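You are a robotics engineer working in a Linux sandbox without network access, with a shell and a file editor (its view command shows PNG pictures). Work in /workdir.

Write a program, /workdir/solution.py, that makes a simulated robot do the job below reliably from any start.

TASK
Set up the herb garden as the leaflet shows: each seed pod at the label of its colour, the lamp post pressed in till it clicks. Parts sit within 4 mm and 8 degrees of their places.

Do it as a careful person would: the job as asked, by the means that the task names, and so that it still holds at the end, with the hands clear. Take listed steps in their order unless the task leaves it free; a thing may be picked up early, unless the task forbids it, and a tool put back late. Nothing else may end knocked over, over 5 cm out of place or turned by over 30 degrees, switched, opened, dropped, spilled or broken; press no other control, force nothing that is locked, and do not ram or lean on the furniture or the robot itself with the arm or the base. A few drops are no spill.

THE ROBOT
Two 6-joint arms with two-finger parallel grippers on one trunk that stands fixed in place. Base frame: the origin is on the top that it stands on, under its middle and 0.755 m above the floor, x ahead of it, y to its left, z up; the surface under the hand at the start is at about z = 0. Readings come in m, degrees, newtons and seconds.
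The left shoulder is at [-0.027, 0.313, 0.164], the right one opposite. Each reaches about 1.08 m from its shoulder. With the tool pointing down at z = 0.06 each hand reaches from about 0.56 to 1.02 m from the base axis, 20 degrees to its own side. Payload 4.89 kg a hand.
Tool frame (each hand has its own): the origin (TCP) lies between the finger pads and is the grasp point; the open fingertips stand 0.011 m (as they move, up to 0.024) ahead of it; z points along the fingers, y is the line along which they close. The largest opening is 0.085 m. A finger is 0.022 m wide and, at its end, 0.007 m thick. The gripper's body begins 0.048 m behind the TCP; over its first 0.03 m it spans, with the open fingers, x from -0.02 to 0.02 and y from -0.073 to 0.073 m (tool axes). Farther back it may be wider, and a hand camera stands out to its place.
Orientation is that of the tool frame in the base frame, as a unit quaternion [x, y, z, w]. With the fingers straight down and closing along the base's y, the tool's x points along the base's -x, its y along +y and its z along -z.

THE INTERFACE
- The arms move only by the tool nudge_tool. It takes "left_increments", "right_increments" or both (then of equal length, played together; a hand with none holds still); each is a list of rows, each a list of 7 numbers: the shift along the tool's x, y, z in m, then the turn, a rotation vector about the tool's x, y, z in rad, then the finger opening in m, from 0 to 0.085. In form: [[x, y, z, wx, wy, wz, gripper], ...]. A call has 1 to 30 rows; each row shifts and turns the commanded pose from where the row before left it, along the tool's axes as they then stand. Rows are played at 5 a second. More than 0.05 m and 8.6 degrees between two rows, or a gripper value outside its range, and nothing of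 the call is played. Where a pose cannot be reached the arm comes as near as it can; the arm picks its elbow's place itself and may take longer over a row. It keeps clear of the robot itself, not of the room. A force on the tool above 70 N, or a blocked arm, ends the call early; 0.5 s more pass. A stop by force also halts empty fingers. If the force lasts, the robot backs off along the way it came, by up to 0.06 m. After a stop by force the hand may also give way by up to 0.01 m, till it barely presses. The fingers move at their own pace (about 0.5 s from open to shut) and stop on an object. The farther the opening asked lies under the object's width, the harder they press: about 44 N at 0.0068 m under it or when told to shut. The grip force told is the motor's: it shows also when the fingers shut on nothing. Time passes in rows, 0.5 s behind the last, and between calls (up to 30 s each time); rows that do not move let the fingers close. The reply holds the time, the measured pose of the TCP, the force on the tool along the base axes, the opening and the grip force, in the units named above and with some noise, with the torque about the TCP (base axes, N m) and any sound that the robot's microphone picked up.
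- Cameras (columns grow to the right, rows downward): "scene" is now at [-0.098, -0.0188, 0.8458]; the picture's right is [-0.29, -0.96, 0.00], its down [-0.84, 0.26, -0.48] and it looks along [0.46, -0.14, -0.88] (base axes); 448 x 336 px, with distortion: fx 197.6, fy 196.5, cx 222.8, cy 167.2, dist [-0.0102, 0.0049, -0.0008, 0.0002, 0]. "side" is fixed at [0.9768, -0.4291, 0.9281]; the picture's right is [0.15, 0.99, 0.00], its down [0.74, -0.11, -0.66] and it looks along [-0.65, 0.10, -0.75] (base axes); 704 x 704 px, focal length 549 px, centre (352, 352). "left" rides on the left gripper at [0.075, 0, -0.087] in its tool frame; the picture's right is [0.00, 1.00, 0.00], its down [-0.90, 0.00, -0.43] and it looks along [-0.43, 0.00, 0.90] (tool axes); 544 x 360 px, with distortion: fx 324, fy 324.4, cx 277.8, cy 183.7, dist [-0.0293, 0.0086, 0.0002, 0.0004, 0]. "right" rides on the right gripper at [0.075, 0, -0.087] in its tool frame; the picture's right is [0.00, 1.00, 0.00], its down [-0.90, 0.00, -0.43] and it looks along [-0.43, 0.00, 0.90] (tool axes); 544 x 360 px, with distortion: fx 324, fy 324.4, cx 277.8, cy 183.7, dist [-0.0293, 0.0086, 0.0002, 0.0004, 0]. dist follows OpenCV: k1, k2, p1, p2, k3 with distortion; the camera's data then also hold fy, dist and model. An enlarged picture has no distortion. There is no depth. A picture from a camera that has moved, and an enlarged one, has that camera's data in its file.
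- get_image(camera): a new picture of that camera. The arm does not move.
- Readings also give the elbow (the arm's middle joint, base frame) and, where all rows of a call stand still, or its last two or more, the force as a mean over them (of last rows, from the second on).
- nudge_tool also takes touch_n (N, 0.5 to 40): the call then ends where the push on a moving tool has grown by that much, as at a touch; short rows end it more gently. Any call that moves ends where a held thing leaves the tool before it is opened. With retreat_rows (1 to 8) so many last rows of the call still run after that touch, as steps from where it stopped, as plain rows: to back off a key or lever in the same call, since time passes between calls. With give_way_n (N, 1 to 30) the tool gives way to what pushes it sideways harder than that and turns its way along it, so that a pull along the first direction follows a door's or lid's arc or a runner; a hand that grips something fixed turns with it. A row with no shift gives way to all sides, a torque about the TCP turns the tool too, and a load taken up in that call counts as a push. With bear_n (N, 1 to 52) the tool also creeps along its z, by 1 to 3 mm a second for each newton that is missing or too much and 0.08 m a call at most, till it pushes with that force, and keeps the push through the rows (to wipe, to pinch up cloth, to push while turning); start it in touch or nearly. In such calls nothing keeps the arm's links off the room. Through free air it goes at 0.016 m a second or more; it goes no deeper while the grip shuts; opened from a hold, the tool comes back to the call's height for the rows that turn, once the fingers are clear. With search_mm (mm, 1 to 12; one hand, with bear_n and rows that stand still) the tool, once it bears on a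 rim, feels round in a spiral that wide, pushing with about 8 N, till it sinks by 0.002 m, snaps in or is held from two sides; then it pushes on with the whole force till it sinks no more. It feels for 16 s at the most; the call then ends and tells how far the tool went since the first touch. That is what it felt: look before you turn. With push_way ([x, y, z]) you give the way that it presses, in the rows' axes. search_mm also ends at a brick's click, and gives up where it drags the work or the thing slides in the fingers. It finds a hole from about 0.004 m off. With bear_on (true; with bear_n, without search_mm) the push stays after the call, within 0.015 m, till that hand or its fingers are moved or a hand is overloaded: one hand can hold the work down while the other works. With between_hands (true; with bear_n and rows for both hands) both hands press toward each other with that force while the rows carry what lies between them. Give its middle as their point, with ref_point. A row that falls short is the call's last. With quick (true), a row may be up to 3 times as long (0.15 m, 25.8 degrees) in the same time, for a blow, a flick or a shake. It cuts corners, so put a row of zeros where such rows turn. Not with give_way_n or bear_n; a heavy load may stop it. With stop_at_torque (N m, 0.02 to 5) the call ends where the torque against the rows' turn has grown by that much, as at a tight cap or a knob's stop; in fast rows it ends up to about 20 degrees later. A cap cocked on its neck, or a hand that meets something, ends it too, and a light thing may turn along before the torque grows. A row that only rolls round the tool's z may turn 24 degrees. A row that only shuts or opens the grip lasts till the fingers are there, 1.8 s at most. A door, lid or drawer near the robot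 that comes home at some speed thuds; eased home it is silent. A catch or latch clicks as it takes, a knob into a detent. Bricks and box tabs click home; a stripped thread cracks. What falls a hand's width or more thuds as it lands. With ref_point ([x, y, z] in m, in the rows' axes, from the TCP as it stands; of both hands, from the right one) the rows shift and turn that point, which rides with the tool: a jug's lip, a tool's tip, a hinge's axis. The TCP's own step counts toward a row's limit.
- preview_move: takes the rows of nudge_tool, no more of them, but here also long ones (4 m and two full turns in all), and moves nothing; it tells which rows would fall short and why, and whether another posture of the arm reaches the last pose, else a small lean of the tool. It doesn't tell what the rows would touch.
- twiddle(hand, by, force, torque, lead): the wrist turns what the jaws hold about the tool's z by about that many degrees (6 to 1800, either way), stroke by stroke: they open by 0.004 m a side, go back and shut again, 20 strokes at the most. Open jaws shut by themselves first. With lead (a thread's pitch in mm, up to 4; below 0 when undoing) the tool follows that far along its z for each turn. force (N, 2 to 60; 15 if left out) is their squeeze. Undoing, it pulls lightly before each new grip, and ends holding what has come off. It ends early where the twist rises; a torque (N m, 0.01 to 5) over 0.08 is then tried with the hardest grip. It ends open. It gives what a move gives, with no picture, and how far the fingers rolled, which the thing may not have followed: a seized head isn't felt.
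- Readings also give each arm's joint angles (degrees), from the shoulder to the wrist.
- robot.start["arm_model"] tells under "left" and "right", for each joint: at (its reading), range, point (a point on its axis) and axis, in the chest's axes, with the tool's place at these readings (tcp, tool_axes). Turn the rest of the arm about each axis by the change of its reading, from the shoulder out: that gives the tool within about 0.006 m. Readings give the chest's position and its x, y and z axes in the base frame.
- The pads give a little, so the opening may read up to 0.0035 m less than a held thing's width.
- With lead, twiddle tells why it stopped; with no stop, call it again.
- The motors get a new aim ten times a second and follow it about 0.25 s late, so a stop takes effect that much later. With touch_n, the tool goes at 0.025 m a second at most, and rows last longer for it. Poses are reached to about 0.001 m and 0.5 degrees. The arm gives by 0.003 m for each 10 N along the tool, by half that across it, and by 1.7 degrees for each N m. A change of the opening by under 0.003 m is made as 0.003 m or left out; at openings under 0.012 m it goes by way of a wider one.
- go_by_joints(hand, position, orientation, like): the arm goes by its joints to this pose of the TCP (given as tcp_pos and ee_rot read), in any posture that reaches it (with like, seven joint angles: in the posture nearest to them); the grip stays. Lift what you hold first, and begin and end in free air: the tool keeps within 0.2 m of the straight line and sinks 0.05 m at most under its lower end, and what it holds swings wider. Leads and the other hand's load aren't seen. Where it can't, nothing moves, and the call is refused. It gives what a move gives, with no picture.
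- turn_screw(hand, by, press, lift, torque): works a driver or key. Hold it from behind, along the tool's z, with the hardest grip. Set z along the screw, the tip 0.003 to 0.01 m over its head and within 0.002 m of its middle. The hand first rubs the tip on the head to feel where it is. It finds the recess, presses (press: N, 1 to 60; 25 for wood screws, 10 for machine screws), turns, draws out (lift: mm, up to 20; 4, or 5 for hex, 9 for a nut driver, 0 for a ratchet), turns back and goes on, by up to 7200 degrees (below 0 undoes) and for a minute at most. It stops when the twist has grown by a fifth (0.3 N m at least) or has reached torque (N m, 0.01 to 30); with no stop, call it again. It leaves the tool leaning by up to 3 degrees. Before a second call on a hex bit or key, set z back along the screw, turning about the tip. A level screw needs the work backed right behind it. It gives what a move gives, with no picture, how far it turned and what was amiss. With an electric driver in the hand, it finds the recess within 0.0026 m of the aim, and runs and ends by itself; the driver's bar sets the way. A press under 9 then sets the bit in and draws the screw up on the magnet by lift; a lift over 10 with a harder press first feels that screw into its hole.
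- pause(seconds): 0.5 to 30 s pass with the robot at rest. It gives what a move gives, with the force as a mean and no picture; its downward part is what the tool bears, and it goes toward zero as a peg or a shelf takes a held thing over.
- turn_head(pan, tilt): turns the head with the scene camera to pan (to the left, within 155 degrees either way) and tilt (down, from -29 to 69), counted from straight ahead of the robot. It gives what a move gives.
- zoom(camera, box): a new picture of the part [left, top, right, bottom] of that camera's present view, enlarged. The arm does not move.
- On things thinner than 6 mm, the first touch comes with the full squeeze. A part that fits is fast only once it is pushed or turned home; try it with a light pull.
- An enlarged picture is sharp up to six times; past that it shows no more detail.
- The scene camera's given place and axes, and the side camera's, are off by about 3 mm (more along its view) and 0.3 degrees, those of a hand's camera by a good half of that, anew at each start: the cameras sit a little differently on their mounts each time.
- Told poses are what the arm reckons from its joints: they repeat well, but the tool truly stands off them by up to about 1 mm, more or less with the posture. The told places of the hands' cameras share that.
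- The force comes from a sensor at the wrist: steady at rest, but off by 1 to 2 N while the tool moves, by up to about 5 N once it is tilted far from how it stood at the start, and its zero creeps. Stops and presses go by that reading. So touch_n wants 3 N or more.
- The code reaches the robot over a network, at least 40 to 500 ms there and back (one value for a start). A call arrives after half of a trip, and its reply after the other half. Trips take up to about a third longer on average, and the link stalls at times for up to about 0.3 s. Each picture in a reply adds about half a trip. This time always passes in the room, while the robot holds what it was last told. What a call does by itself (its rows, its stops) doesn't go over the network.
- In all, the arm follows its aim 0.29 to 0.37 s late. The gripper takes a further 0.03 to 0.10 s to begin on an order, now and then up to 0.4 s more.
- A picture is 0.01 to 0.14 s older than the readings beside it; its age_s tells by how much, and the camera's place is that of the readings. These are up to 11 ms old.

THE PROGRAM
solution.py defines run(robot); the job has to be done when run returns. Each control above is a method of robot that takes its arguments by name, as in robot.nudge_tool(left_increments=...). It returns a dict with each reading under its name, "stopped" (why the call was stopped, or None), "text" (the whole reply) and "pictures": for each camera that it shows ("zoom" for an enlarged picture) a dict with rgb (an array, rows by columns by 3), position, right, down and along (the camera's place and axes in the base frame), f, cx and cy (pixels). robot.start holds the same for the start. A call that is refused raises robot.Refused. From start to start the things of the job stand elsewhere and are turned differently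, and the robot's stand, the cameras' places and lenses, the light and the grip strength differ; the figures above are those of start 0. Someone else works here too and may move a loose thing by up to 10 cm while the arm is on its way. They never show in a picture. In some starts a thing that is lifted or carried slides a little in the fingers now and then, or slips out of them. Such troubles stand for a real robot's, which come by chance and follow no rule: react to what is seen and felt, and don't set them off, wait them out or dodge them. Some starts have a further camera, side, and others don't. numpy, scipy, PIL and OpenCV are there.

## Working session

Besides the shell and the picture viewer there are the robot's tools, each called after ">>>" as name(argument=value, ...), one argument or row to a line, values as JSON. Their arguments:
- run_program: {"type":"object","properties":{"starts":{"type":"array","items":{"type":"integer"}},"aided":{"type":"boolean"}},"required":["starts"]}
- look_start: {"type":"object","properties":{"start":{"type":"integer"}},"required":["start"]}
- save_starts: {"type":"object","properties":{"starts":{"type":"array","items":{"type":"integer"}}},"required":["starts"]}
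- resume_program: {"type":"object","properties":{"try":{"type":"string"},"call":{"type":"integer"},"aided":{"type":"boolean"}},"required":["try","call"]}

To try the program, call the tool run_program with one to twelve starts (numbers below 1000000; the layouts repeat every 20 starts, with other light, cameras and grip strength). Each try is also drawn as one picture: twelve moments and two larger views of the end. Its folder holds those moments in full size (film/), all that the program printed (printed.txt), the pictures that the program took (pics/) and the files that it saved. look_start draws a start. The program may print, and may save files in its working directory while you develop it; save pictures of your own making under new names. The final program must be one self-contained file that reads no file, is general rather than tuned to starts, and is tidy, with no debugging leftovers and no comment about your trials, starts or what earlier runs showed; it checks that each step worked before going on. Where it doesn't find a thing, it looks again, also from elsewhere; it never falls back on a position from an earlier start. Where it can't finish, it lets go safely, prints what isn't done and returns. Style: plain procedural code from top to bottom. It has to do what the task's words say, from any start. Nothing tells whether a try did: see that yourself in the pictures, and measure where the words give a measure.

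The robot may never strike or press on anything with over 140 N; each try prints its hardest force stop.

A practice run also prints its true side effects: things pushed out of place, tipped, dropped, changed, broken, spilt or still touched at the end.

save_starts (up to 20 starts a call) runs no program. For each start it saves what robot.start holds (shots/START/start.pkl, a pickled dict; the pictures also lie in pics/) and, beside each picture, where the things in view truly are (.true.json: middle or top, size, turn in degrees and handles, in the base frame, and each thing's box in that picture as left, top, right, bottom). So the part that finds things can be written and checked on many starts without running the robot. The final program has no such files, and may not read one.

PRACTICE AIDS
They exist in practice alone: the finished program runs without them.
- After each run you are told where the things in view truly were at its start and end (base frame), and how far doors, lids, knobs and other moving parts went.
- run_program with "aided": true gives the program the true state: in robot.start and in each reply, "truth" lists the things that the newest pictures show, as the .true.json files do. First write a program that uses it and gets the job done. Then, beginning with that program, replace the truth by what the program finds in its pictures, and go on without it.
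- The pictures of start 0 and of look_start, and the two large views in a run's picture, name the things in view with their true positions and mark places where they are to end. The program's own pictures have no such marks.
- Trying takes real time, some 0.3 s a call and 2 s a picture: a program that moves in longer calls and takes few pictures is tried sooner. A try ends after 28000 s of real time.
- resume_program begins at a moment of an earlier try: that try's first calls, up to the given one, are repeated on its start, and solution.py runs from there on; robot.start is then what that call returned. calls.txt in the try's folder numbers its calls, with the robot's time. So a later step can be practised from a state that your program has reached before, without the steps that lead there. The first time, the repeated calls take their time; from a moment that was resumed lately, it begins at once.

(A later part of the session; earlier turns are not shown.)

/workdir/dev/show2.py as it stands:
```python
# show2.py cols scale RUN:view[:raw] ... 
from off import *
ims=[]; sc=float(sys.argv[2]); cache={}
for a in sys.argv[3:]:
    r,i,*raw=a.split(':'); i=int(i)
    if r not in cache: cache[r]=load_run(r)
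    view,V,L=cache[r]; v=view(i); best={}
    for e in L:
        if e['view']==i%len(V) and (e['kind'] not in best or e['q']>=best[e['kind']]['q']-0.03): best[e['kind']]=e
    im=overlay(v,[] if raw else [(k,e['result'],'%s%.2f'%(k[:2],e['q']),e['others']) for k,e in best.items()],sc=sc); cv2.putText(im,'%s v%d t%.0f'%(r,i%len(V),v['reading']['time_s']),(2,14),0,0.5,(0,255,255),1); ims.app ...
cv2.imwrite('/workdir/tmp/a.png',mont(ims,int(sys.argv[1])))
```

```bash
cd /workdir; grep -n -B9 -A6 "106 N" runs/022_start27/log.txt | cut -c1-330; echo; sed -n '/^basket 4/,$p' runs/022_start25/log.txt | grep "seen" | cut -c1-150 | head; echo; for f in runs/0{15,16,21,22}*/log.txt; do awk -v f=$f '/^[a-z]/{s=$0} /\. grip/{g=$0} /left the tool/{match($0,/t=[0-9]+/); t=substr($0,RSTART+2,RLENGTH-2); match(g,/t[0-9]+\)/); print f, s, t-substr(g,RSTART+1,RLENGTH-2), substr(g,10,10)}' $f; done
```

```text
35-  . examine circulator [220.04 -15.88   1.7 ] tilt 175.36 low -17.23 1.0 True (v20 t238)
36-  . examine circulator [220.31 -16.44  19.27] tilt 0.91 low 0.27 0.76 True (v21 t248)
37-  . plan circulator at [220.35 -16.15   0.27] cost -10.87 depth 4.2 tilts 0.91 0.0 turns -138.1 -149.14 refused 0 (v21 t248)
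38-  . hover circulator [221.51 -17.11   1.16] moved [-0.06  1.5   0.9  -0.03 -0.03  0.61] 0.82 (v22 t253)
39-  . grip 10.0 31.9 [ 0.32  0.03 -0.58  0.15  0.06 -0.01] [0.3, 0.1, 1.1] (v22 t257)
40-  . way [59. 84.] (v22 t257)
41-  . in hand [ 0.34  0.11 -0.14  0.01  0.28 -0.63] 0.48 (v23 t262)
42-  . sight pen [ 7.49  0.54 -0.    0.01  0.    0.08] 0.31 (v23 t262)
43-  . sight tank [ 5.78  5.03  0.02  0.04 -0.    0.62] 0.27 (v23 t262)
44:    [left t=264] [ 216.9 -219.7  128.5] [0.0, -0.1, 6.0] stops so far: 1, the hardest at 106 N | stopped in row 4 (left hand): the force on the tool passed its limit at 106 N (the readings are from after the stop); the commanded pose is now the measured one
45-  . way [84. 59.] (v23 t264)
46:    [left t=268] [219.7 -17.5 111.6] [0.2, -0.3, 0.4] stops so far: 1, the hardest at 106 N
47-  . in hand [ 0.33 -0.09 -0.07 -0.01 -0.   -1.2 ] 0.47 (v24 t268)
48:    [left t=272] [221.3 -18.3  63.6] [-0.2, -0.3, -0.1] stops so far: 1, the hardest at 106 N
49:    [left t=274] [221.  -18.6  53.2] [-0.2, 0.0, 0.3] stops so far: 1, the hardest at 106 N | stopped in row 10 (left hand): TOUCH
50:    [left t=276] [221.  -18.6  53.2] [-0.3, -0.3, -0.3] stops so far: 1, the hardest at 106 N
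51:    [left t=277] [221.  -17.4  87.5] [-0.2, -0.6, -1.4] stops so far: 1, the hardest at 106 N
52:    [left t=286] [ 326.2 -163.6  380.2] [-0.3, -0.5, -0.5] stops so far: 1, the hardest at 106 N
53-  . garden [ 338.5  -126.45] 26.29 0.91 (v25 t286)
54:    [left t=291] [ 368.8 -127.1  379.1] [-0.9, -0.2, -0.8] stops so far: 1, the hardest at 106 N
55-  . garden [ 338.83 -126.61] 26.21 0.89 (v26 t291)
56:    [left t=299] [374.4 180.2 338.6] [1.0, -1.8, 0.0] stops so far: 1, the hardest at 106 N
57-  . seen dec(375,232)0.94 lam(376,89)0.99 pos(501,67)0.60 gau(316,68)0.56 (v27 t299)
58-  . fallen (225,-12,21)149/0.76 (220,-17,24)94/0.72 (239,10,65)91/0.66 (242,-0,59)90/0.65 (428,3,100)146/0.61 (685,44,18)83/0.61 (427,-8,62)134/0.57 (569,30,18)89/0.56 (v27 t299)
59:    [left t=331] [224.3  15.3 290.3] [0.9, -1.1, 0.0] stops so far: 1, the hardest at 106 N
60-  . examine circulator [219.63 -18.22  17.39] tilt 3.15 low -1.66 0.94 True (v28 t331)
61:    [left t=341] [309.7 -18.1 272.7] [-0.7, 0.3, 1.1] stops so far: 1, the hardest at 106 N
62-  . examine circulator [218.72 -17.07  17.84] tilt 0.15 low -1.16 0.84 True (v29 t341)
63-  . plan circulator at [218.72 -17.02  -1.16] cost -10.92 depth 4.2 tilts 0.15 0.0 turns -138.11 -154.41 refused 0 (v29 t341)
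64:    [left t=345] [218.4 -17.2  86.5] [-0.1, 0.0, 0.3] stops so far: 1, the hardest at 106 N
65-  . hover circulator [220.91 -18.32   0.89] moved [ 0.48 -2.49  2.05  0.05 -0.01  0.73] 0.86 (v30 t345)
66:    [left t=347] [220.6 -18.4  71.5] [0.1, -0.8, 0.3] stops so far: 1, the hardest at 106 N
67:    [left t=348] [220.8 -18.5  53.2] [-0.6, 0.3, 0.7] stops so far: 1, the hardest at 106 N
68:    [left t=350] [220.8 -18.5  53.2] [-0.8, 0.6, 0.8] stops so far: 1, the hardest at 106 N
69-  . grip 10.0 31.8 [ 0.23  0.15 -0.25 -0.13 -0.01  0.28] [-0.8, 0.6, 0.8] (v30 t350)
70-  . way [59. 84.] (v30 t350)
71:    [left t=354] [ 259.  -179.3  137.6] [0.1, 0.2, -0.2] stops so far: 1, the hardest at 106 N
72-  . in hand [ 0.13  0.25  0.03 -0.01 -0.    0.79] 0.51 (v31 t354)
73-  . sight pen [-0.66 -0.78 -0.02 -0.01 -0.01 -0.12] 0.65 (v31 t354)
74:    [left t=356] [ 259.1 -179.8   77.1] [0.6, 0.0, -0.2] stops so far: 1, the hardest at 106 N
75-  . in hand [ 0.36 -0.1  -0.01  0.13 -0.09  0.05] 0.51 (v32 t356)
76-  . sight pen [-0.05 -0.67 -0.02  0.01 -0.01  0.12] 0.69 (v32 t356)
77:    [left t=358] [ 259.1 -181.    74.5] [0.6, 0.2, -0.2] stops so far: 1, the hardest at 106 N
78:    [left t=359] [ 258.9 -181.    71.1] [-0.6, 0.3, -0.3] stops so far: 1, the hardest at 106 N
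79:    [left t=361] [ 259.  -180.8   65.2] [-0.1, -0.6, 0.2] stops so far: 1, the hardest at 106 N
80-  .   at 3.8 [ 0.12 -0.09  3.67  0.19  0.   -0.02] [-0.1, -0.6, 0.2] (v32 t361)
81:    [left t=363] [ 259.1 -181.    61.3] [-0.2, -0.1, 0.6] stops so far: 1, the hardest at 106 N | stopped in row 7 (left hand): TOUCH
82-  .   at -3 [ 0.12 -0.32 -0.23  0.19  0.   -0.02] [-0.2, -0.1, 0.6] (v32 t363)
83:    [left t=365] [ 259.1 -181.    61.2] [-0.2, -0.1, 0.4] stops so far: 1, the hardest at 106 N
84:    [left t=366] [ 258.9 -180.7   95.9] [0.3, -0.3, -0.8] stops so far: 1, the hardest at 106 N
85:    [left t=368] [ 259.8 -180.5  135.6] [0.1, -0.5, 0.5] stops so far: 1, the hardest at 106 N
86-  . check [-0.16  0.49  0.    0.01  0.01 -0.39] 0.75 (v33 t368)
87-  CP circulator t=367.8
88-deck
89:    [left t=379] [375.1 180.2 339.4] [0.1, -0.5, -0.9] stops so far: 1, the hardest at 106 N
90-  . seen dec(376,232)0.97 lam(376,89)1.00 pos(501,67)0.60 gau(316,68)0.56 (v34 t379)
91-  . plan deck at [375.63 231.95   6.74] cost -10.77 depth 7.0 tilts 0.04 0.0 turns 1.53 -102.49 refused 0 (v34 t379)
92:    [left t=390] [375.  278.2  82.4] [0.5, 0.6, 0.9] stops so far: 1, the hardest at 106 N
93-  . hover deck [375.18 232.47   6.39] moved [ 0.46 -0.53 -0.35  0.04  0.04 -0.06] 0.95 (v35 t390)
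94:    [left t=392] [375.4 278.2  67. ] [-0.3, 0.1, -0.1] stops so far: 1, the hardest at 106 N
95:    [left t=394] [375.1 278.2  42.2] [-0.4, -0.1, 0.2] stops so far: 1, the hardest at 106 N
96:    [left t=395] [375.1 278.2  42.7] [0.0, 0.9, 1.9] stops so far: 1, the hardest at 106 N
97-  . grip 18.0 31.7 [ 0.02 -0.29 -0.34 -0.14 -0.12  0.07] [0.0, 0.9, 1.9] (v35 t395)
98-  . way [59. 84. 84. 84.] (v35 t395)
99:    [left t=400] [307.1 181.1 120.4] [-0.1, 1.1, -0.5] stops so far: 1, the hardest at 106 N
100-  SABOTAGE 16 [307.1 181.1 120.4]
101-  it slipped out
102:    [left t=406] [375.  180.7 339.4] [0.0, -0.5, -1.0] stops so far: 1, the hardest at 106 N
103-  . seen pos(501,67)0.64 (v36 t406)
104-  . fallen (227,168,48)14/0.84 (v36 t406)
105:    [left t=438] [240.9 192.5 316.8] [0.8, -1.2, -0.7] stops so far: 1, the hardest at 106 N
106-  . examine deck [227.58 168.69  47.43] tilt 15.44 low -1.24 0.86 True (v37 t438)
107:    [left t=441] [271.8  91.9 303.3] [0.2, 0.6, 0.0] stops so far: 1, the hardest at 106 N
108-  . examine deck [227.89 168.36  47.12] tilt 13.94 low 1.08 0.82 True (v38 t441)
109-  . plan deck at [228.84 165.38  34.5 ] cost -8.48 depth 5.17 tilts 9.42 10.0 turns -20.27 -98.54 refused 0 (v38 t441)
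110:    [left t=447] [251.9 211.7 130.1] [0.1, -1.1, -0.4] stops so far: 1, the hardest at 106 N
111-  . hover deck [228.39 166.11  35.49] moved [ 0.56 -0.24  1.16  0.01  0.06 -0.13] 0.81 (v39 t447)
112:    [left t=449] [251.9 211.6 115.6] [-0.1, -0.2, 0.3] stops so far: 1, the hardest at 106 N
113:    [left t=452] [251.5 212.1  64.2] [-0.1, -0.9, -0.1] stops so far: 1, the hardest at 106 N
114:    [left t=453] [251.5 212.   64.5] [-0.2, -1.5, 0.9] stops so far: 1, the hardest at 106 N
115-  . grip 18.5 31.8 [ 0.02  0.04  0.17  0.22 -0.12  0.15] [-0.2, -1.5, 0.9] (v39 t453)
116-  . way [113.] (v39 t453)
117:    [left t=462] [ 335.  -124.6  142.7] [0.0, 0.6, -1.7] stops so far: 1, the hardest at 106 N
118-  . in hand [ 0.56  0.52 -0.16  0.01  0.21 -0.21] 0.19 SLID [0.25 1.16 0.3  2.1  1.58 0.28] 0.28 (v40 t462)
119-  . sight tank [ 0.   -0.93  0.    0.    0.    0.05] 0.59 (v40 t462)
120:    [left t=464] [ 355.9 -168.7  121.7] [0.2, 0.9, -1.3] stops so far: 1, the hardest at 106 N
121:    [left t=466] [ 356.1 -168.5  116.4] [-0.2, 0.3, -1.8] stops so far: 1, the hardest at 106 N
122:    [left t=468] [ 356.  -168.6  109.7] [-0.8, 0.0, -1.1] stops so far: 1, the hardest at 106 N
123-  .   at 2 [ 0.1   0.13  1.75  0.12 -0.25  0.1 ] [-0.8, 0.0, -1.1] (v40 t468)
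124:    [left t=469] [ 356.4 -168.7  108.2] [-0.6, 0.2, -1.1] stops so far: 1, the hardest at 106 N | stopped in row 5 (left hand): TOUCH
125-  .   at -3 [ 0.43 -0.12  0.27  0.15 -0.14 -0.01] [-0.6, 0.2, -1.1] (v40 t469)
126:    [left t=471] [ 356.4 -168.7  108.2] [-0.6, 0.2, 0.4] stops so far: 1, the hardest at 106 N
127:    [left t=472] [ 356.4 -168.4  144.6] [-0.4, -0.1, 0.0] stops so far: 1, the hardest at 106 N
128:    [left t=474] [ 356.3 -168.7  185. ] [-0.2, -0.6, 0.6] stops so far: 1, the hardest at 106 N
129-  . check [ 0.26 -0.43 -0.03  0.02  0.07 -0.03] 0.82 (v41 t474)
130-  CP deck t=473.7
131-gauge
132:    [left t=483] [374.3 179.3 340.9] [0.6, -1.2, -0.8] stops so far: 1, the hardest at 106 N
133-  . seen lam(376,89)1.00 pos(501,68)0.59 gau(316,68)0.55 (v42 t483)
134-  . plan gauge at [316.24  67.73   6.09] cost -8.15 depth 17.0 tilts 0.01 0.07 turns 126.05 144.37 refused 0 (v42 t483)
135:    [left t=491] [316.7  68.5 119.8] [0.2, 0.4, 0.5] stops so far: 1, the hardest at 106 N
136-  . hover gauge [315.41  65.06   7.09] moved [-0.82 -2.68  1.    0.02 -0.05 -0.01] 0.7 (v43 t491)
137:    [left t=492] [314.8  65.9 105. ] [0.2, -0.4, -0.2] stops so far: 1, the hardest at 106 N
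138:    [left t=494] [315.3  65.6  68.8] [0.4, -0.3, 0.1] stops so far: 1, the hardest at 106 N
139:    [left t=496] [315.3  65.6  69. ] [0.1, 0.2, 0.7] stops so far: 1, the hardest at 106 N
140-  . grip 17.5 21.0 [-0.12  0.03  0.4  -0.05 -0.05 -0.06] [0.1, 0.2, 0.7] (v43 t496)
141-  . way [64. 89.] (v43 t496)
142:    [left t=499] [366.3 -15.8 126.7] [0.2, 0.4, -0.1] stops so far: 1, the hardest at 106 N
143-  SABOTAGE 8 [366.3 -15.8 126.7]
144-  it slipped out
145:    [left t=502] [376.  181.3 339.2] [0.7, -1.9, 0.0] stops so far: 1, the hardest at 106 N
146-  . seen lam(376,88)0.98 pos(501,67)0.60 gau(356,7)0.56 (v44 t502)
147-  . plan gauge at [355.56   6.66   5.88] cost -8.14 depth 17.0 tilts 0.02 0.07 turns 129.14 144.37 refused 0 (v44 t502)
148:    [left t=510] [355.    6.  120.6] [-0.5, 0.3, 0.2] stops so far: 1, the hardest at 106 N
149-  . hover gauge [354.79   2.51   0.42] moved [-0.77 -4.14 -5.46  0.03 -0.13 -0.01] 0.9 (v45 t510)
150:    [left t=511] [353.9   2.3  99. ] [0.2, -0.2, -0.2] stops so far: 1, the hardest at 106 N
151:    [left t=513] [354.6   2.8  63.5] [-0.6, -0.7, 1.0] stops so far: 1, the hardest at 106 N
152:    [left t=516] [354.6   2.8  63.7] [-0.8, -1.1, 0.6] stops so far: 1, the hardest at 106 N
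153-  . grip 18.5 31.7 [-0.11 -0.   -0.31 -0.06  0.02  0.14] [-0.8, -1.1, 0.6] (v45 t516)
154-  . way [64. 89.] (v45 t516)
155:    [left t=520] [ 421.4 -102.9  152.6] [0.2, -0.2, -0.8] stops so far: 1, the hardest at 106 N
156-  . in hand [ 0.55  0.55  0.15 -0.03 -0.14  0.  ] 0.61 (v46 t520)
157-  . sight deck [-1.54 -0.14 -0.09 -0.03  0.02 -0.07] 0.73 (v46 t520)
158:    [left t=521] [ 420.4 -102.3  152.5] [0.4, -0.4, -0.1] stops so far: 1, the hardest at 106 N
159-  . in hand [-0.17  0.01  0.19  0.14 -0.48  0.01] 0.65 (v47 t521)
160-  . sight deck [-0.06  0.11 -0.06 -0.01 -0.01  0.1 ] 0.8 (v47 t521)
161:    [left t=522] [ 420.5 -102.5  150.2] [-0.3, 0.1, -0.1] stops so far: 1, the hardest at 106 N
162:    [left t=524] [ 419.3 -102.2  146.7] [0.3, 0.1, -0.1] stops so far: 1, the hardest at 106 N
163:    [left t=526] [ 419.4 -102.2  141.2] [0.5, 0.5, 0.0] stops so far: 1, the hardest at 106 N
164-  .   at 46 [-0.62  0.07 46.27 -0.22  0.08 -0.  ] [0.5, 0.5, 0.0] (v47 t526)
165:    [left t=528] [ 419.6 -102.4  106.9] [-0.5, -0.4, 0.1] stops so far: 1, the hardest at 106 N
166-  .   at 11.96 [-0.42 -0.17 11.97 -0.22  0.08 -0.  ] [-0.5, -0.4, 0.1] (v47 t528)
167:    [left t=529] [ 419.6 -102.4  106.9] [-0.4, -0.3, 0.4] stops so far: 1, the hardest at 106 N
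168:    [left t=531] [ 419.4 -102.2  157.8] [-0.3, -0.4, 0.1] stops so far: 1, the hardest at 106 N
169:    [left t=533] [ 419.4 -102.   198.3] [0.3, 0.0, 0.1] stops so far: 1, the hardest at 106 N
170-  . check [ 0.27  0.69 -0.03  0.02 -0.01 -0.02] 0.98 (v48 t533)
171-  CP gauge t=532.9
172-basket 1
173:    [left t=541] [329.6 559.  351.6] [0.4, -0.4, -0.5] stops so far: 1, the hardest at 106 N
174:    [right t=548] [398.5 -98.4 384.6] [0.6, 0.2, 1.0] stops so far: 1, the hardest at 106 N
175:    [right t=552] [ 303.7 -114.3  284.8] [-0.1, 0.8, 0.5] stops so far: 1, the hardest at 106 N
176:    [right t=557] [ 301.1 -168.6  279.1] [0.5, 0.6, 0.3] stops so far: 1, the hardest at 106 N
177:    [right t=561] [332.2 -84.7 282.2] [1.2, 0.5, 0.3] stops so far: 1, the hardest at 106 N
178-  . cal right [ 0.98 -0.29  0.02  0.15 -0.05 -0.07] [ 0.3   0.6  -0.02  0.    0.   -0.14] 0.27 4 (v52 t561)
179:    [right t=567] [ 419.9 -464.9  339.9] [-0.2, 0.3, 0.6] stops so far: 1, the hardest at 106 N
180-  . seen bas(439,-380)0.83 bas(502,-380)0.82 bas(375,-380)0.73 bas(310,-409)0.64 bas(246,-380)0.60 pod(503,-465)0.85 pod(353,-493)0.83 pod(439,-465)0.76 pod(246,-465)0.72 pod(311,-465)0.53 dom(310,-550)0.55 dom(246,-550)0.55 dom(375,-550)0.53 dom(503,-550)0.45 (v53 t567)
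181-  . plan basket at [ 502.39 -380.15    5.52] cost -8.98 depth 13.5 tilts 0.01 0.07 turns 12.41 -34.94 refused 0 (v53 t567)
182:    [right t=572] [ 502.5 -380.2   99.8] [0.4, -0.1, 0.8] stops so far: 1, the hardest at 106 N
183-  . hover basket [ 502.82 -379.65    6.81] moved [ 0.43  0.5   1.3  -0.02  0.01  0.  ] 0.8 (v54 t572)
184:    [right t=574] [ 503.3 -379.5   85.2] [0.3, 0.4, 1.2] stops so far: 1, the hardest at 106 N
185:    [right t=576] [ 503.4 -379.5   50.9] [0.0, 0.5, 1.0] stops so far: 1, the hardest at 106 N
186:    [right t=577] [ 503.3 -379.5   51. ] [0.2, 0.3, 1.3] stops so far: 1, the hardest at 106 N
187-  . grip 42.8 18.2 [-0.13  0.13 -0.59  0.06  0.35  0.02] [0.2, 0.3, 1.3] (v54 t577)
188-  . way [ 54.  79. 104.] (v54 t577)
189:    [right t=585] [ 229.7 -161.6  149. ] [0.6, 0.4, 0.7] stops so far: 1, the hardest at 106 N
190-  . in hand [-0.53  1.23 -0.18  0.08 -0.2  -0.  ] 0.61 (v55 t585)
191-  . sight deck [ 0.34  0.55  0.    0.    0.02 -0.12] 0.75 (v55 t585)
192:    [right t=587] [ 229.  -161.2  134.5] [0.1, 0.5, 0.9] stops so far: 1, the hardest at 106 N
193:    [right t=588] [ 229. -161.  128.] [0.2, 0.4, 0.6] stops so far: 1, the hardest at 106 N
194:    [right t=590] [ 229.  -161.3  122. ] [0.5, 0.2, 0.7] stops so far: 1, the hardest at 106 N
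195-  .   at 30 [-0.41 -0.07 30.13 -0.25 -0.06 -0.1 ] [0.5, 0.2, 0.7] (v55 t590)
196:    [right t=592] [ 229.  -161.7  105.1] [0.2, 0.4, 0.8] stops so far: 1, the hardest at 106 N
197-  .   at 13.2 [-0.36 -0.46 13.23 -0.25 -0.06 -0.1 ] [0.2, 0.4, 0.8] (v55 t592)
198:    [right t=593] [ 229.  -161.7  105. ] [0.2, 0.1, 0.8] stops so far: 1, the hardest at 106 N
199:    [right t=595] [ 229.2 -161.6  154.9] [0.7, 0.6, 0.1] stops so far: 1, the hardest at 106 N
200:    [right t=596] [ 229.3 -161.8  195. ] [0.1, 0.6, -0.1] stops so far: 1, the hardest at 106 N
201-  . check [ 1.3   0.19  0.3  -0.01 -0.03  0.02] 0.76 (v56 t596)
202-  CP basket 1 t=596.2
203-basket 2
204:    [right t=601] [ 421.  -465.4  338. ] [0.1, 0.3, 0.7] stops so far: 1, the hardest at 106 N
205-  . seen bas(439,-380)0.83 bas(375,-380)0.72 bas(310,-409)0.58 pod(353,-494)0.88 pod(503,-465)0.86 pod(439,-465)0.82 pod(246,-465)0.73 pod(311,-465)0.60 dom(246,-550)0.63 dom(310,-550)0.61 dom(375,-550)0.50 dom(502,-550)0.46 dom(438,-550)0.43 (v57 t601)
< truncated lines 172-633 >
...1 134. ] [0.3, 0.3, 0.6] stops so far: 1, the hardest at 106 N
668:    [right t=1272] [381.9 -87.1 129. ] [0.2, 0.6, 0.8] stops so far: 1, the hardest at 106 N
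669-  .   at 19 [ 0.23 -0.03 19.72  0.03 -0.03  0.11] [0.2, 0.6, 0.8] (v138 t1272)
670:    [right t=1274] [382.1 -86.7 113.3] [0.0, 0.5, 0.5] stops so far: 1, the hardest at 106 N
671-  .   at 4 [ 0.53  0.33  4.02  0.03 -0.03  0.11] [0.0, 0.5, 0.5] (v138 t1274)
672:    [right t=1276] [382.2 -87.  108.8] [-0.2, 0.5, 0.7] stops so far: 1, the hardest at 106 N | stopped in row 6 (right hand): TOUCH
673-  .   at -3 [ 0.57  0.01 -0.48  0.03 -0.03  0.11] [-0.2, 0.5, 0.7] (v138 t1276)
674:    [right t=1277] [382.2 -87.  108.7] [0.1, 0.5, 0.6] stops so far: 1, the hardest at 106 N
675:    [right t=1279] [381.4 -87.1 166.8] [0.3, 0.7, -0.3] stops so far: 1, the hardest at 106 N
676:    [right t=1280] [381.2 -87.2 207.5] [0.0, 0.7, -0.2] stops so far: 1, the hardest at 106 N
677-  . check [ 0.1  -0.34  0.1   0.01 -0.03 -0.01] 0.87 (v139 t1280)
678-  CP dome 4 t=1280.2
679-dome 5
680:    [right t=1284] [ 419.4 -465.9  338.3] [0.2, 0.2, 0.6] stops so far: 1, the hardest at 106 N
681-  . seen dom(370,-304)0.45 (v140 t1284)
682-  . plan dome at [ 369.57 -303.8     6.05] cost -9.55 depth 10.0 tilts 0.01 0.05 turns 3.34 -2.78 refused 0 (v140 t1284)
683:    [right t=1289] [ 369.6 -302.9   89.2] [0.1, 0.2, 0.8] stops so far: 1, the hardest at 106 N
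684-  . hover dome [ 371.45 -303.72    3.83] moved [ 1.88  0.08 -2.22 -0.   -0.01  0.  ] 0.37 (v141 t1289)
685:    [right t=1293] [ 419.8 -465.2  338.1] [-0.5, 0.7, 0.5] stops so far: 1, the hardest at 106 N
686-  . seen dom(370,-302)0.46 (v142 t1293)
687-  . plan dome at [ 369.72 -302.46    6.02] cost -9.55 depth 10.0 tilts 0.0 0.05 turns 3.08 -2.78 refused 0 (v142 t1293)
688:    [right t=1297] [ 369.5 -302.2   89.7] [0.4, 0.5, 0.4] stops so far: 1, the hardest at 106 N
689-  . hover dome [ 368.77 -309.22    7.21] moved [-0.95 -6.76  1.19 -0.03 -0.    0.  ] 0.42 (v143 t1297)
690:    [right t=1301] [ 420.5 -465.1  339.3] [-0.2, 1.0, 0.5] stops so far: 1, the hardest at 106 N
691-  . seen (v144 t1301)
692:    [right t=1305] [ 390.1 -285.2  339.3] [1.1, 0.4, 0.0] stops so far: 1, the hardest at 106 N
693-  . seen (v145 t1305)
694-  . fallen (480,-119,66)90/0.88 (370,-304,21)179/0.70 (748,-367,24)87/0.62 (658,-220,24)95/0.60 (578,-332,24)87/0.58 (325,-319,24)87/0.58 (718,-392,24)94/0.58 (653,-357,24)86/0.57 (v145 t1305)
695:    [right t=1317] [479.8 -91.6 335.2] [1.2, 0.9, -0.1] stops so far: 1, the hardest at 106 N
696-  . examine dome [ 476.21 -111.75   56.88] tilt 89.58 low 35.54 0.98 True (v146 t1317)
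697:    [right t=1321] [ 565.5 -112.4  312.9] [0.4, 0.6, -0.1] stops so far: 1, the hardest at 106 N
698-  . examine dome [ 472.82 -110.88   64.44] tilt 98.39 low 44.66 0.58 True (v147 t1321)
699-  . no plan 0 31 0 (v147 t1321)
700-  . no plan 0 92 0 (v147 t1321)
701-  . no plan 0 92 0 (v147 t1321)
702-  . no plan 0 92 0 (v147 t1321)
703:    [right t=1329] [ 420.7 -465.   339.2] [0.1, 0.5, 0.3] stops so far: 1, the hardest at 106 N
704-  . seen (v148 t1329)
705:    [right t=1333] [ 389.7 -285.1  339.2] [1.5, 0.5, 0.2] stops so far: 1, the hardest at 106 N
706-  . seen (v149 t1333)
707-  . fallen (481,-117,66)91/0.89 (370,-304,21)179/0.77 (641,-556,24)89/0.69 (747,-367,24)87/0.62 (470,-137,103)91/0.60 (359,-320,24)88/0.60 (578,-333,24)88/0.59 (657,-357,24)86/0.56 (v149 t1333)
708:    [right t=1345] [480.6 -89.4 335. ] [1.4, 0.4, -0.1] stops so far: 1, the hardest at 106 N
709-  . examine dome [ 475.87 -111.98   58.81] tilt 89.34 low 37.39 0.98 True (v150 t1345)
710:    [right t=1349] [ 565.3 -112.1  314.8] [0.4, 0.3, 0.0] stops so far: 1, the hardest at 106 N
711-  . examine dome [ 475.8 -112.    60.1] tilt 89.43 low 38.71 0.55 True (v151 t1349)
712-  . no plan 0 31 0 (v151 t1349)
713-  . no plan 0 92 0 (v151 t1349)
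714-  . no plan 0 92 0 (v151 t1349)
715-  . no plan 0 92 0 (v151 t1349)
716:    [right t=1357] [ 419.9 -465.   338. ] [-0.1, 0.2, 0.4] stops so far: 1, the hardest at 106 N
717-  . seen (v152 t1357)
718:    [right t=1361] [ 389.3 -284.8  338.7] [1.1, 0.2, 0.2] stops so far: 1, the hardest at 106 N
719-  . seen (v153 t1361)
720-  . fallen (481,-116,66)90/0.86 (637,-552,24)89/0.72 (370,-304,21)179/0.67 (748,-367,24)87/0.62 (574,-332,24)88/0.60 (279,-316,24)88/0.60 (360,-316,24)88/0.60 (718,-392,24)94/0.58 (v153 t1361)
721:    [right t=1373] [480.8 -88.2 335.8] [0.7, 0.7, -0.1] stops so far: 1, the hardest at 106 N
722-  . examine dome [ 480.17 -102.28   45.2 ] tilt 86.94 low 23.04 0.97 True (v154 t1373)
723:    [right t=1377] [ 569.7 -103.3  300.9] [0.2, 1.1, 0.2] stops so far: 1, the hardest at 106 N
724-  . examine dome [ 480.52 -102.37   40.1 ] tilt 86.9 low 17.94 0.59 True (v155 t1377)
725-  . no plan 0 31 0 (v155 t1377)
726-  . no plan 0 92 0 (v155 t1377)
727-  . no plan 0 92 0 (v155 t1377)
728-  . no plan 0 92 0 (v155 t1377)
729:    [right t=1385] [ 420.6 -465.4  339.1] [0.2, 0.0, 0.3] stops so far: 1, the hardest at 106 N
730-  . seen (v156 t1385)
731:    [right t=1389] [ 390.4 -284.9  339.8] [1.5, 0.3, 0.1] stops so far: 1, the hardest at 106 N
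732-  . seen (v157 t1389)
733-  . fallen (481,-116,66)90/0.81 (640,-554,24)89/0.74 (370,-304,21)178/0.65 (578,-333,24)87/0.61 (657,-357,24)86/0.57 (609,-352,24)86/0.57 (360,-318,24)93/0.55 (290,-318,25)88/0.55 (v157 t1389)
734:    [right t=1401] [481.  -88.5 336. ] [1.0, 0.6, 0.2] stops so far: 1, the hardest at 106 N
735-  . examine dome [ 480.13 -102.2    45.19] tilt 86.91 low 23.03 0.97 True (v158 t1401)
736:    [right t=1405] [ 569.7 -102.3  301.2] [0.4, 0.3, 0.1] stops so far: 1, the hardest at 106 N
737-  . examine dome [ 480.26 -102.37   44.51] tilt 86.94 low 22.36 0.53 True (v159 t1405)
738-  . no plan 0 31 0 (v159 t1405)
739-  . no plan 0 92 0 (v159 t1405)
740-  . no plan 0 92 0 (v159 t1405)
741-  . no plan 0 92 0 (v159 t1405)
742:    [right t=1413] [ 419.6 -464.3  338.9] [-0.2, 0.1, 0.4] stops so far: 1, the hardest at 106 N
743-  . seen (v160 t1413)
744:    [right t=1417] [ 390.2 -285.3  339.4] [1.5, 0.3, -0.3] stops so far: 1, the hardest at 106 N
745-  . seen (v161 t1417)
746-  . fallen (481,-116,66)90/0.86 (370,-304,21)179/0.69 (743,-367,24)87/0.62 (578,-332,24)88/0.61 (307,-319,24)88/0.60 (511,-344,24)92/0.58 (657,-220,24)95/0.58 (718,-392,24)94/0.58 (v161 t1417)
747:    [right t=1429] [481.3 -88.1 335.8] [1.2, 0.1, 0.5] stops so far: 1, the hardest at 106 N
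748-  . examine dome [ 479.7  -102.52   46.5 ] tilt 87.08 low 24.39 0.97 True (v162 t1429)
749:    [right t=1434] [ 569.4 -102.6  302.3] [0.1, 0.8, 0.2] stops so far: 1, the hardest at 106 N
750-  . examine dome [ 482.11 -101.74   21.11] tilt 109.81 low -0.46 0.59 False (v163 t1434)
751:    [right t=1437] [ 346.2 -290.4  290.6] [1.2, 0.8, 0.1] stops so far: 1, the hardest at 106 N
752-  . examine dome [ 368.57 -303.6    61.35] tilt 2.25 low 42.52 0.79 True (v164 t1437)
753:    [right t=1447] [ 413.7 -225.7  317.3] [-0.2, 0.6, 0.0] stops so far: 1, the hardest at 106 N
754-  . examine dome [ 368.05 -303.78   29.93] tilt 21.59 low 5.39 0.57 True (v165 t1447)
755-  . plan dome at [ 364.07 -309.07   13.19] cost -6.97 depth 10.0 tilts 21.59 0.05 turns 9.16 -2.78 refused 0 (v165 t1447)
756:    [right t=1454] [ 370.5 -301.5   95.5] [0.9, 0.7, 0.9] stops so far: 1, the hardest at 106 N
757-  . hover dome [ 365.86 -310.74    9.3 ] moved [ 2.03 -1.79 -3.72 -3.2  -1.32  8.67] 0.48 (v166 t1454)
758:    [right t=1457] [ 420.1 -465.7  338.7] [-0.5, 1.4, 0.6] stops so far: 1, the hardest at 106 N
759-  . seen (v167 t1457)
760:    [right t=1461] [ 389.7 -285.3  339.3] [1.1, 0.1, 0.1] stops so far: 1, the hardest at 106 N
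761-  . seen (v168 t1461)
762-  . fallen (370,-304,21)179/0.66 (745,-366,24)86/0.62 (351,-195,66)97/0.61 (578,-332,24)88/0.60 (475,-127,66)90/0.59 (718,-391,24)94/0.58 (279,-316,24)88/0.56 (658,-357,24)86/0.56 (v168 t1461)
763:    [right t=1472] [ 369.5 -276.4  290.4] [1.4, 0.6, 0.6] stops so far: 1, the hardest at 106 N
764-  . examine dome [ 369.37 -302.86   49.1 ] tilt 2.54 low 30.16 0.73 True (v169 t1472)
765:    [right t=1476] [ 447.1 -347.4  305. ] [0.2, 0.8, 0.6] stops so far: 1, the hardest at 106 N
766-  . examine dome [ 370.8  -305.17   34.38] tilt 4.06 low 14.91 0.46 True (v170 t1476)
767:    [right t=1479] [ 722.3 -352.6  293.1] [0.6, 0.7, -0.1] stops so far: 1, the hardest at 106 N
768-  . examine dome [ 748.89 -369.41   22.69] tilt 88.03 low 0.88 0.53 False (v171 t1479)
769:    [right t=1484] [ 326.7 -181.   335.6] [0.9, 1.0, 0.1] stops so far: 1, the hardest at 106 N
770-  . examine dome [ 346.41 -182.26   37.61] tilt 90.49 low 16.56 0.48 True (v172 t1484)
771:    [right t=1489] [ 367.3 -126.8  339.6] [-0.7, 0.1, 0.7] stops so far: 1, the hardest at 106 N
772-  . seen (v173 t1489)
773-  . fallen (418,-151,24)80/1.00 (237,-240,24)81/1.00 (418,-143,66)81/0.89 (437,-25,66)82/0.85 (397,73,66)95/0.72 (393,60,103)96/0.70 (402,97,24)96/0.69 (426,-37,103)81/0.65 (v173 t1489)
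774:    [right t=1502] [ 445.  -151.1  293.1] [-0.5, 0.1, 0.8] stops so far: 1, the hardest at 106 N
775-  . examine dome [ 408.55 -145.33   53.39] tilt 88.81 low 31.43 1.0 True (v174 t1502)
776:    [right t=1506] [ 408.7 -234.4  309.1] [0.9, 0.2, 0.4] stops so far: 1, the hardest at 106 N
777-  . examine dome [ 405.53 -147.4    27.34] tilt 88.85 low 5.77 0.6 True (v175 t1506)
778-  . no plan 0 31 0 (v175 t1506)
779-  . no plan 0 92 0 (v175 t1506)
780-  . no plan 0 92 0 (v175 t1506)
781-  . no plan 0 92 0 (v175 t1506)
782:    [right t=1513] [ 419.6 -464.6  340. ] [-0.1, 0.7, 0.7] stops so far: 1, the hardest at 106 N
783-  . seen (v176 t1513)
784:    [right t=1517] [ 389.9 -284.6  339.4] [1.5, 0.3, 0.4] stops so far: 1, the hardest at 106 N
785-  . seen (v177 t1517)
786-  . fallen (481,-116,66)90/0.77 (370,-304,21)179/0.69 (756,-368,24)86/0.66 (462,-134,66)95/0.62 (471,-135,103)90/0.62 (578,-332,24)88/0.59 (511,-344,24)92/0.58 (609,-352,24)86/0.57 (v177 t1517)
787:    [right t=1529] [480.6 -89.2 335.3] [0.7, 0.4, 0.6] stops so far: 1, the hardest at 106 N
788-  . examine dome [ 475.98 -112.07   58.16] tilt 89.2 low 36.71 0.98 True (v178 t1529)
789:    [right t=1533] [ 565.2 -112.3  314. ] [0.1, 0.6, 0.4] stops so far: 1, the hardest at 106 N
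790-  . examine dome [ 475.89 -112.08   60.29] tilt 89.18 low 38.84 0.56 True (v179 t1533)
791-  . no plan 0 31 0 (v179 t1533)
792-  . no plan 0 92 0 (v179 t1533)
793-  . no plan 0 92 0 (v179 t1533)
794-  . no plan 0 92 0 (v179 t1533)
795:    [right t=1541] [ 420.4 -465.   340. ] [-0.5, 0.5, 0.7] stops so far: 1, the hardest at 106 N
796-  . seen (v180 t1541)
797:    [right t=1544] [ 389.7 -285.1  338.7] [0.8, 0.0, 0.7] stops so far: 1, the hardest at 106 N
798-  . seen (v181 t1544)
799-  . fallen (749,-367,24)87/0.65 (578,-332,24)88/0.60 (290,-319,24)87/0.59 (325,-319,24)88/0.58 (718,-392,24)94/0.58 (371,-306,21)173/0.57 (360,-318,24)88/0.57 (658,-357,24)86/0.57 (v181 t1544)
800:    [right t=1557] [ 749.4 -340.   293.5] [0.5, 1.2, 0.3] stops so far: 1, the hardest at 106 N
801-  . examine dome [ 748.6  -364.47   22.77] tilt 87.93 low 0.92 0.51 False (v182 t1557)
802:    [right t=1560] [ 577.4 -305.2  293.8] [1.2, 0.7, 0.2] stops so far: 1, the hardest at 106 N
803-  . examine dome [ 568.4  -330.2    24.13] tilt 89.38 low 2.73 0.73 True (v183 t1560)
804:    [right t=1564] [ 645.8 -374.9  279.7] [0.1, 0.5, 0.6] stops so far: 1, the hardest at 106 N
805-  . examine dome [ 568.41 -330.23   23.56] tilt 89.36 low 2.16 0.37 True (v184 t1564)
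806:    [right t=1569] [ 276.3 -295.3  293.6] [1.3, 1.1, 0.2] stops so far: 1, the hardest at 106 N
807-  . examine dome [ 291.59 -318.86   33.9 ] tilt 88.44 low 12.22 0.52 False (v185 t1569)
808:    [right t=1573] [ 367.7 -126.8  339.6] [-0.2, 0.2, 0.2] stops so far: 1, the hardest at 106 N
809-  . seen (v186 t1573)
810-  . fallen (239,-239,24)81/1.00 (418,-151,24)80/1.00 (407,-148,66)81/0.88 (378,108,24)94/0.68 (354,-172,67)88/0.67 (197,-144,66)82/0.67 (307,-64,24)88/0.65 (247,-196,103)89/0.57 (v186 t1573)
811:    [right t=1586] [ 265.9 -238.4  293.5] [-0.3, 0.8, 1.0] stops so far: 1, the hardest at 106 N
812-  . examine dome [ 241.82 -226.67   52.42] tilt 88.82 low 30.85 0.87 True (v187 t1586)
813:    [right t=1592] [ 319.2 -271.6  307.8] [1.0, 0.6, 0.6] stops so far: 1, the hardest at 106 N
814-  . examine dome [ 244.13 -225.42   59.82] tilt 88.81 low 38.25 0.62 True (v188 t1592)
815-  . no plan 0 31 0 (v188 t1592)
816-  . no plan 0 92 0 (v188 t1592)
817-  . no plan 0 92 0 (v188 t1592)
818-  . no plan 0 92 0 (v188 t1592)
819-Stopped: the dome 5 could not be put in.
820:    [right t=1601] [ 198.6 -919.5  350.2] [0.6, 0.9, 0.5] stops so far: 1, the hardest at 106 N
821-Not done: dome 5, post, lamp

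  . seen bas(312,-380)0.70 bas(247,-380)0.62 pod(504,-465)0.86 pod(376,-465)0.85 pod(440,-465)0.83 pod(247,-465)0.67 pod(312,-465)0.62 dom(248,-550)0.
  . seen bas(320,-361)0.65 bas(247,-380)0.58 pod(504,-465)0.82 pod(440,-465)0.79 pod(376,-465)0.79 pod(248,-465)0.69 pod(312,-465)0.63 dom(248,-550)0.
  . seen pod(504,-465)0.86 pod(440,-465)0.85 pod(376,-465)0.81 pod(248,-465)0.70 pod(312,-466)0.60 dom(376,-550)0.67 dom(312,-550)0.58 dom(248,-550)0.
  . seen pod(504,-465)0.86 pod(440,-465)0.85 pod(376,-465)0.81 pod(248,-465)0.70 pod(312,-466)0.60 dom(376,-550)0.67 dom(312,-550)0.58 dom(248,-550)0.
  . seen pod(504,-465)0.86 pod(440,-465)0.85 pod(376,-465)0.81 pod(248,-465)0.70 pod(312,-466)0.60 dom(376,-550)0.67 dom(312,-550)0.58 dom(248,-550)0.
  . seen pod(504,-465)0.86 pod(440,-465)0.85 pod(376,-465)0.81 pod(248,-465)0.70 pod(312,-466)0.60 dom(376,-550)0.67 dom(312,-550)0.58 dom(248,-550)0.
  . seen pod(504,-465)0.86 pod(440,-465)0.85 pod(376,-465)0.81 pod(248,-465)0.70 pod(312,-466)0.60 dom(376,-550)0.67 dom(312,-550)0.58 dom(248,-550)0.
  . seen pod(504,-465)0.86 pod(440,-465)0.85 pod(376,-465)0.81 pod(248,-465)0.70 pod(312,-466)0.60 dom(376,-550)0.67 dom(312,-550)0.58 dom(248,-550)0.
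  . seen pod(504,-465)0.86 pod(440,-465)0.85 pod(376,-465)0.81 pod(248,-465)0.70 pod(312,-466)0.60 dom(376,-550)0.67 dom(312,-550)0.58 dom(248,-550)0.
  . seen pod(504,-465)0.86 pod(440,-465)0.85 pod(376,-465)0.81 pod(248,-465)0.70 pod(312,-466)0.60 dom(376,-550)0.67 dom(312,-550)0.58 dom(248,-550)0.

runs/015_start0/log.txt basket 4 3 33.4 20.6 
runs/015_start1/log.txt circulator 1 9.9 34.7 [
runs/015_start9/log.txt pod 2 4 24.8 18.7 
runs/016_start0/log.txt dome 2 2 42.2 25.7 
runs/016_start10/log.txt dome 2 2 42.0 22.1 
runs/016_start3/log.txt dome 2 4 42.0 20.3 
runs/021_start0/log.txt pod 3 4 24.7 25.1 
runs/021_start0/log.txt dome 2 4 42.2 25.1 
runs/021_start0/log.txt dome 5 4 40.3 16.8 
runs/021_start1/log.txt dome 1 3 42.0 22.8 
runs/021_start10/log.txt dome 2 2 42.0 22.2 
runs/021_start3/log.txt deck 3 18.0 35.0 
runs/021_start6/log.txt dome 2 3 42.0 17.3 
```

```bash
cd /workdir/dev; python3 show2.py 3 0.85 022_start25:124:raw 022_start25:125:raw 022_start27:123 022_start27:141 022_start27:144:raw 022_start27:165 022_start33:133:raw 022_start33:138:raw 022_start28:78
```

```text
(no output)
```

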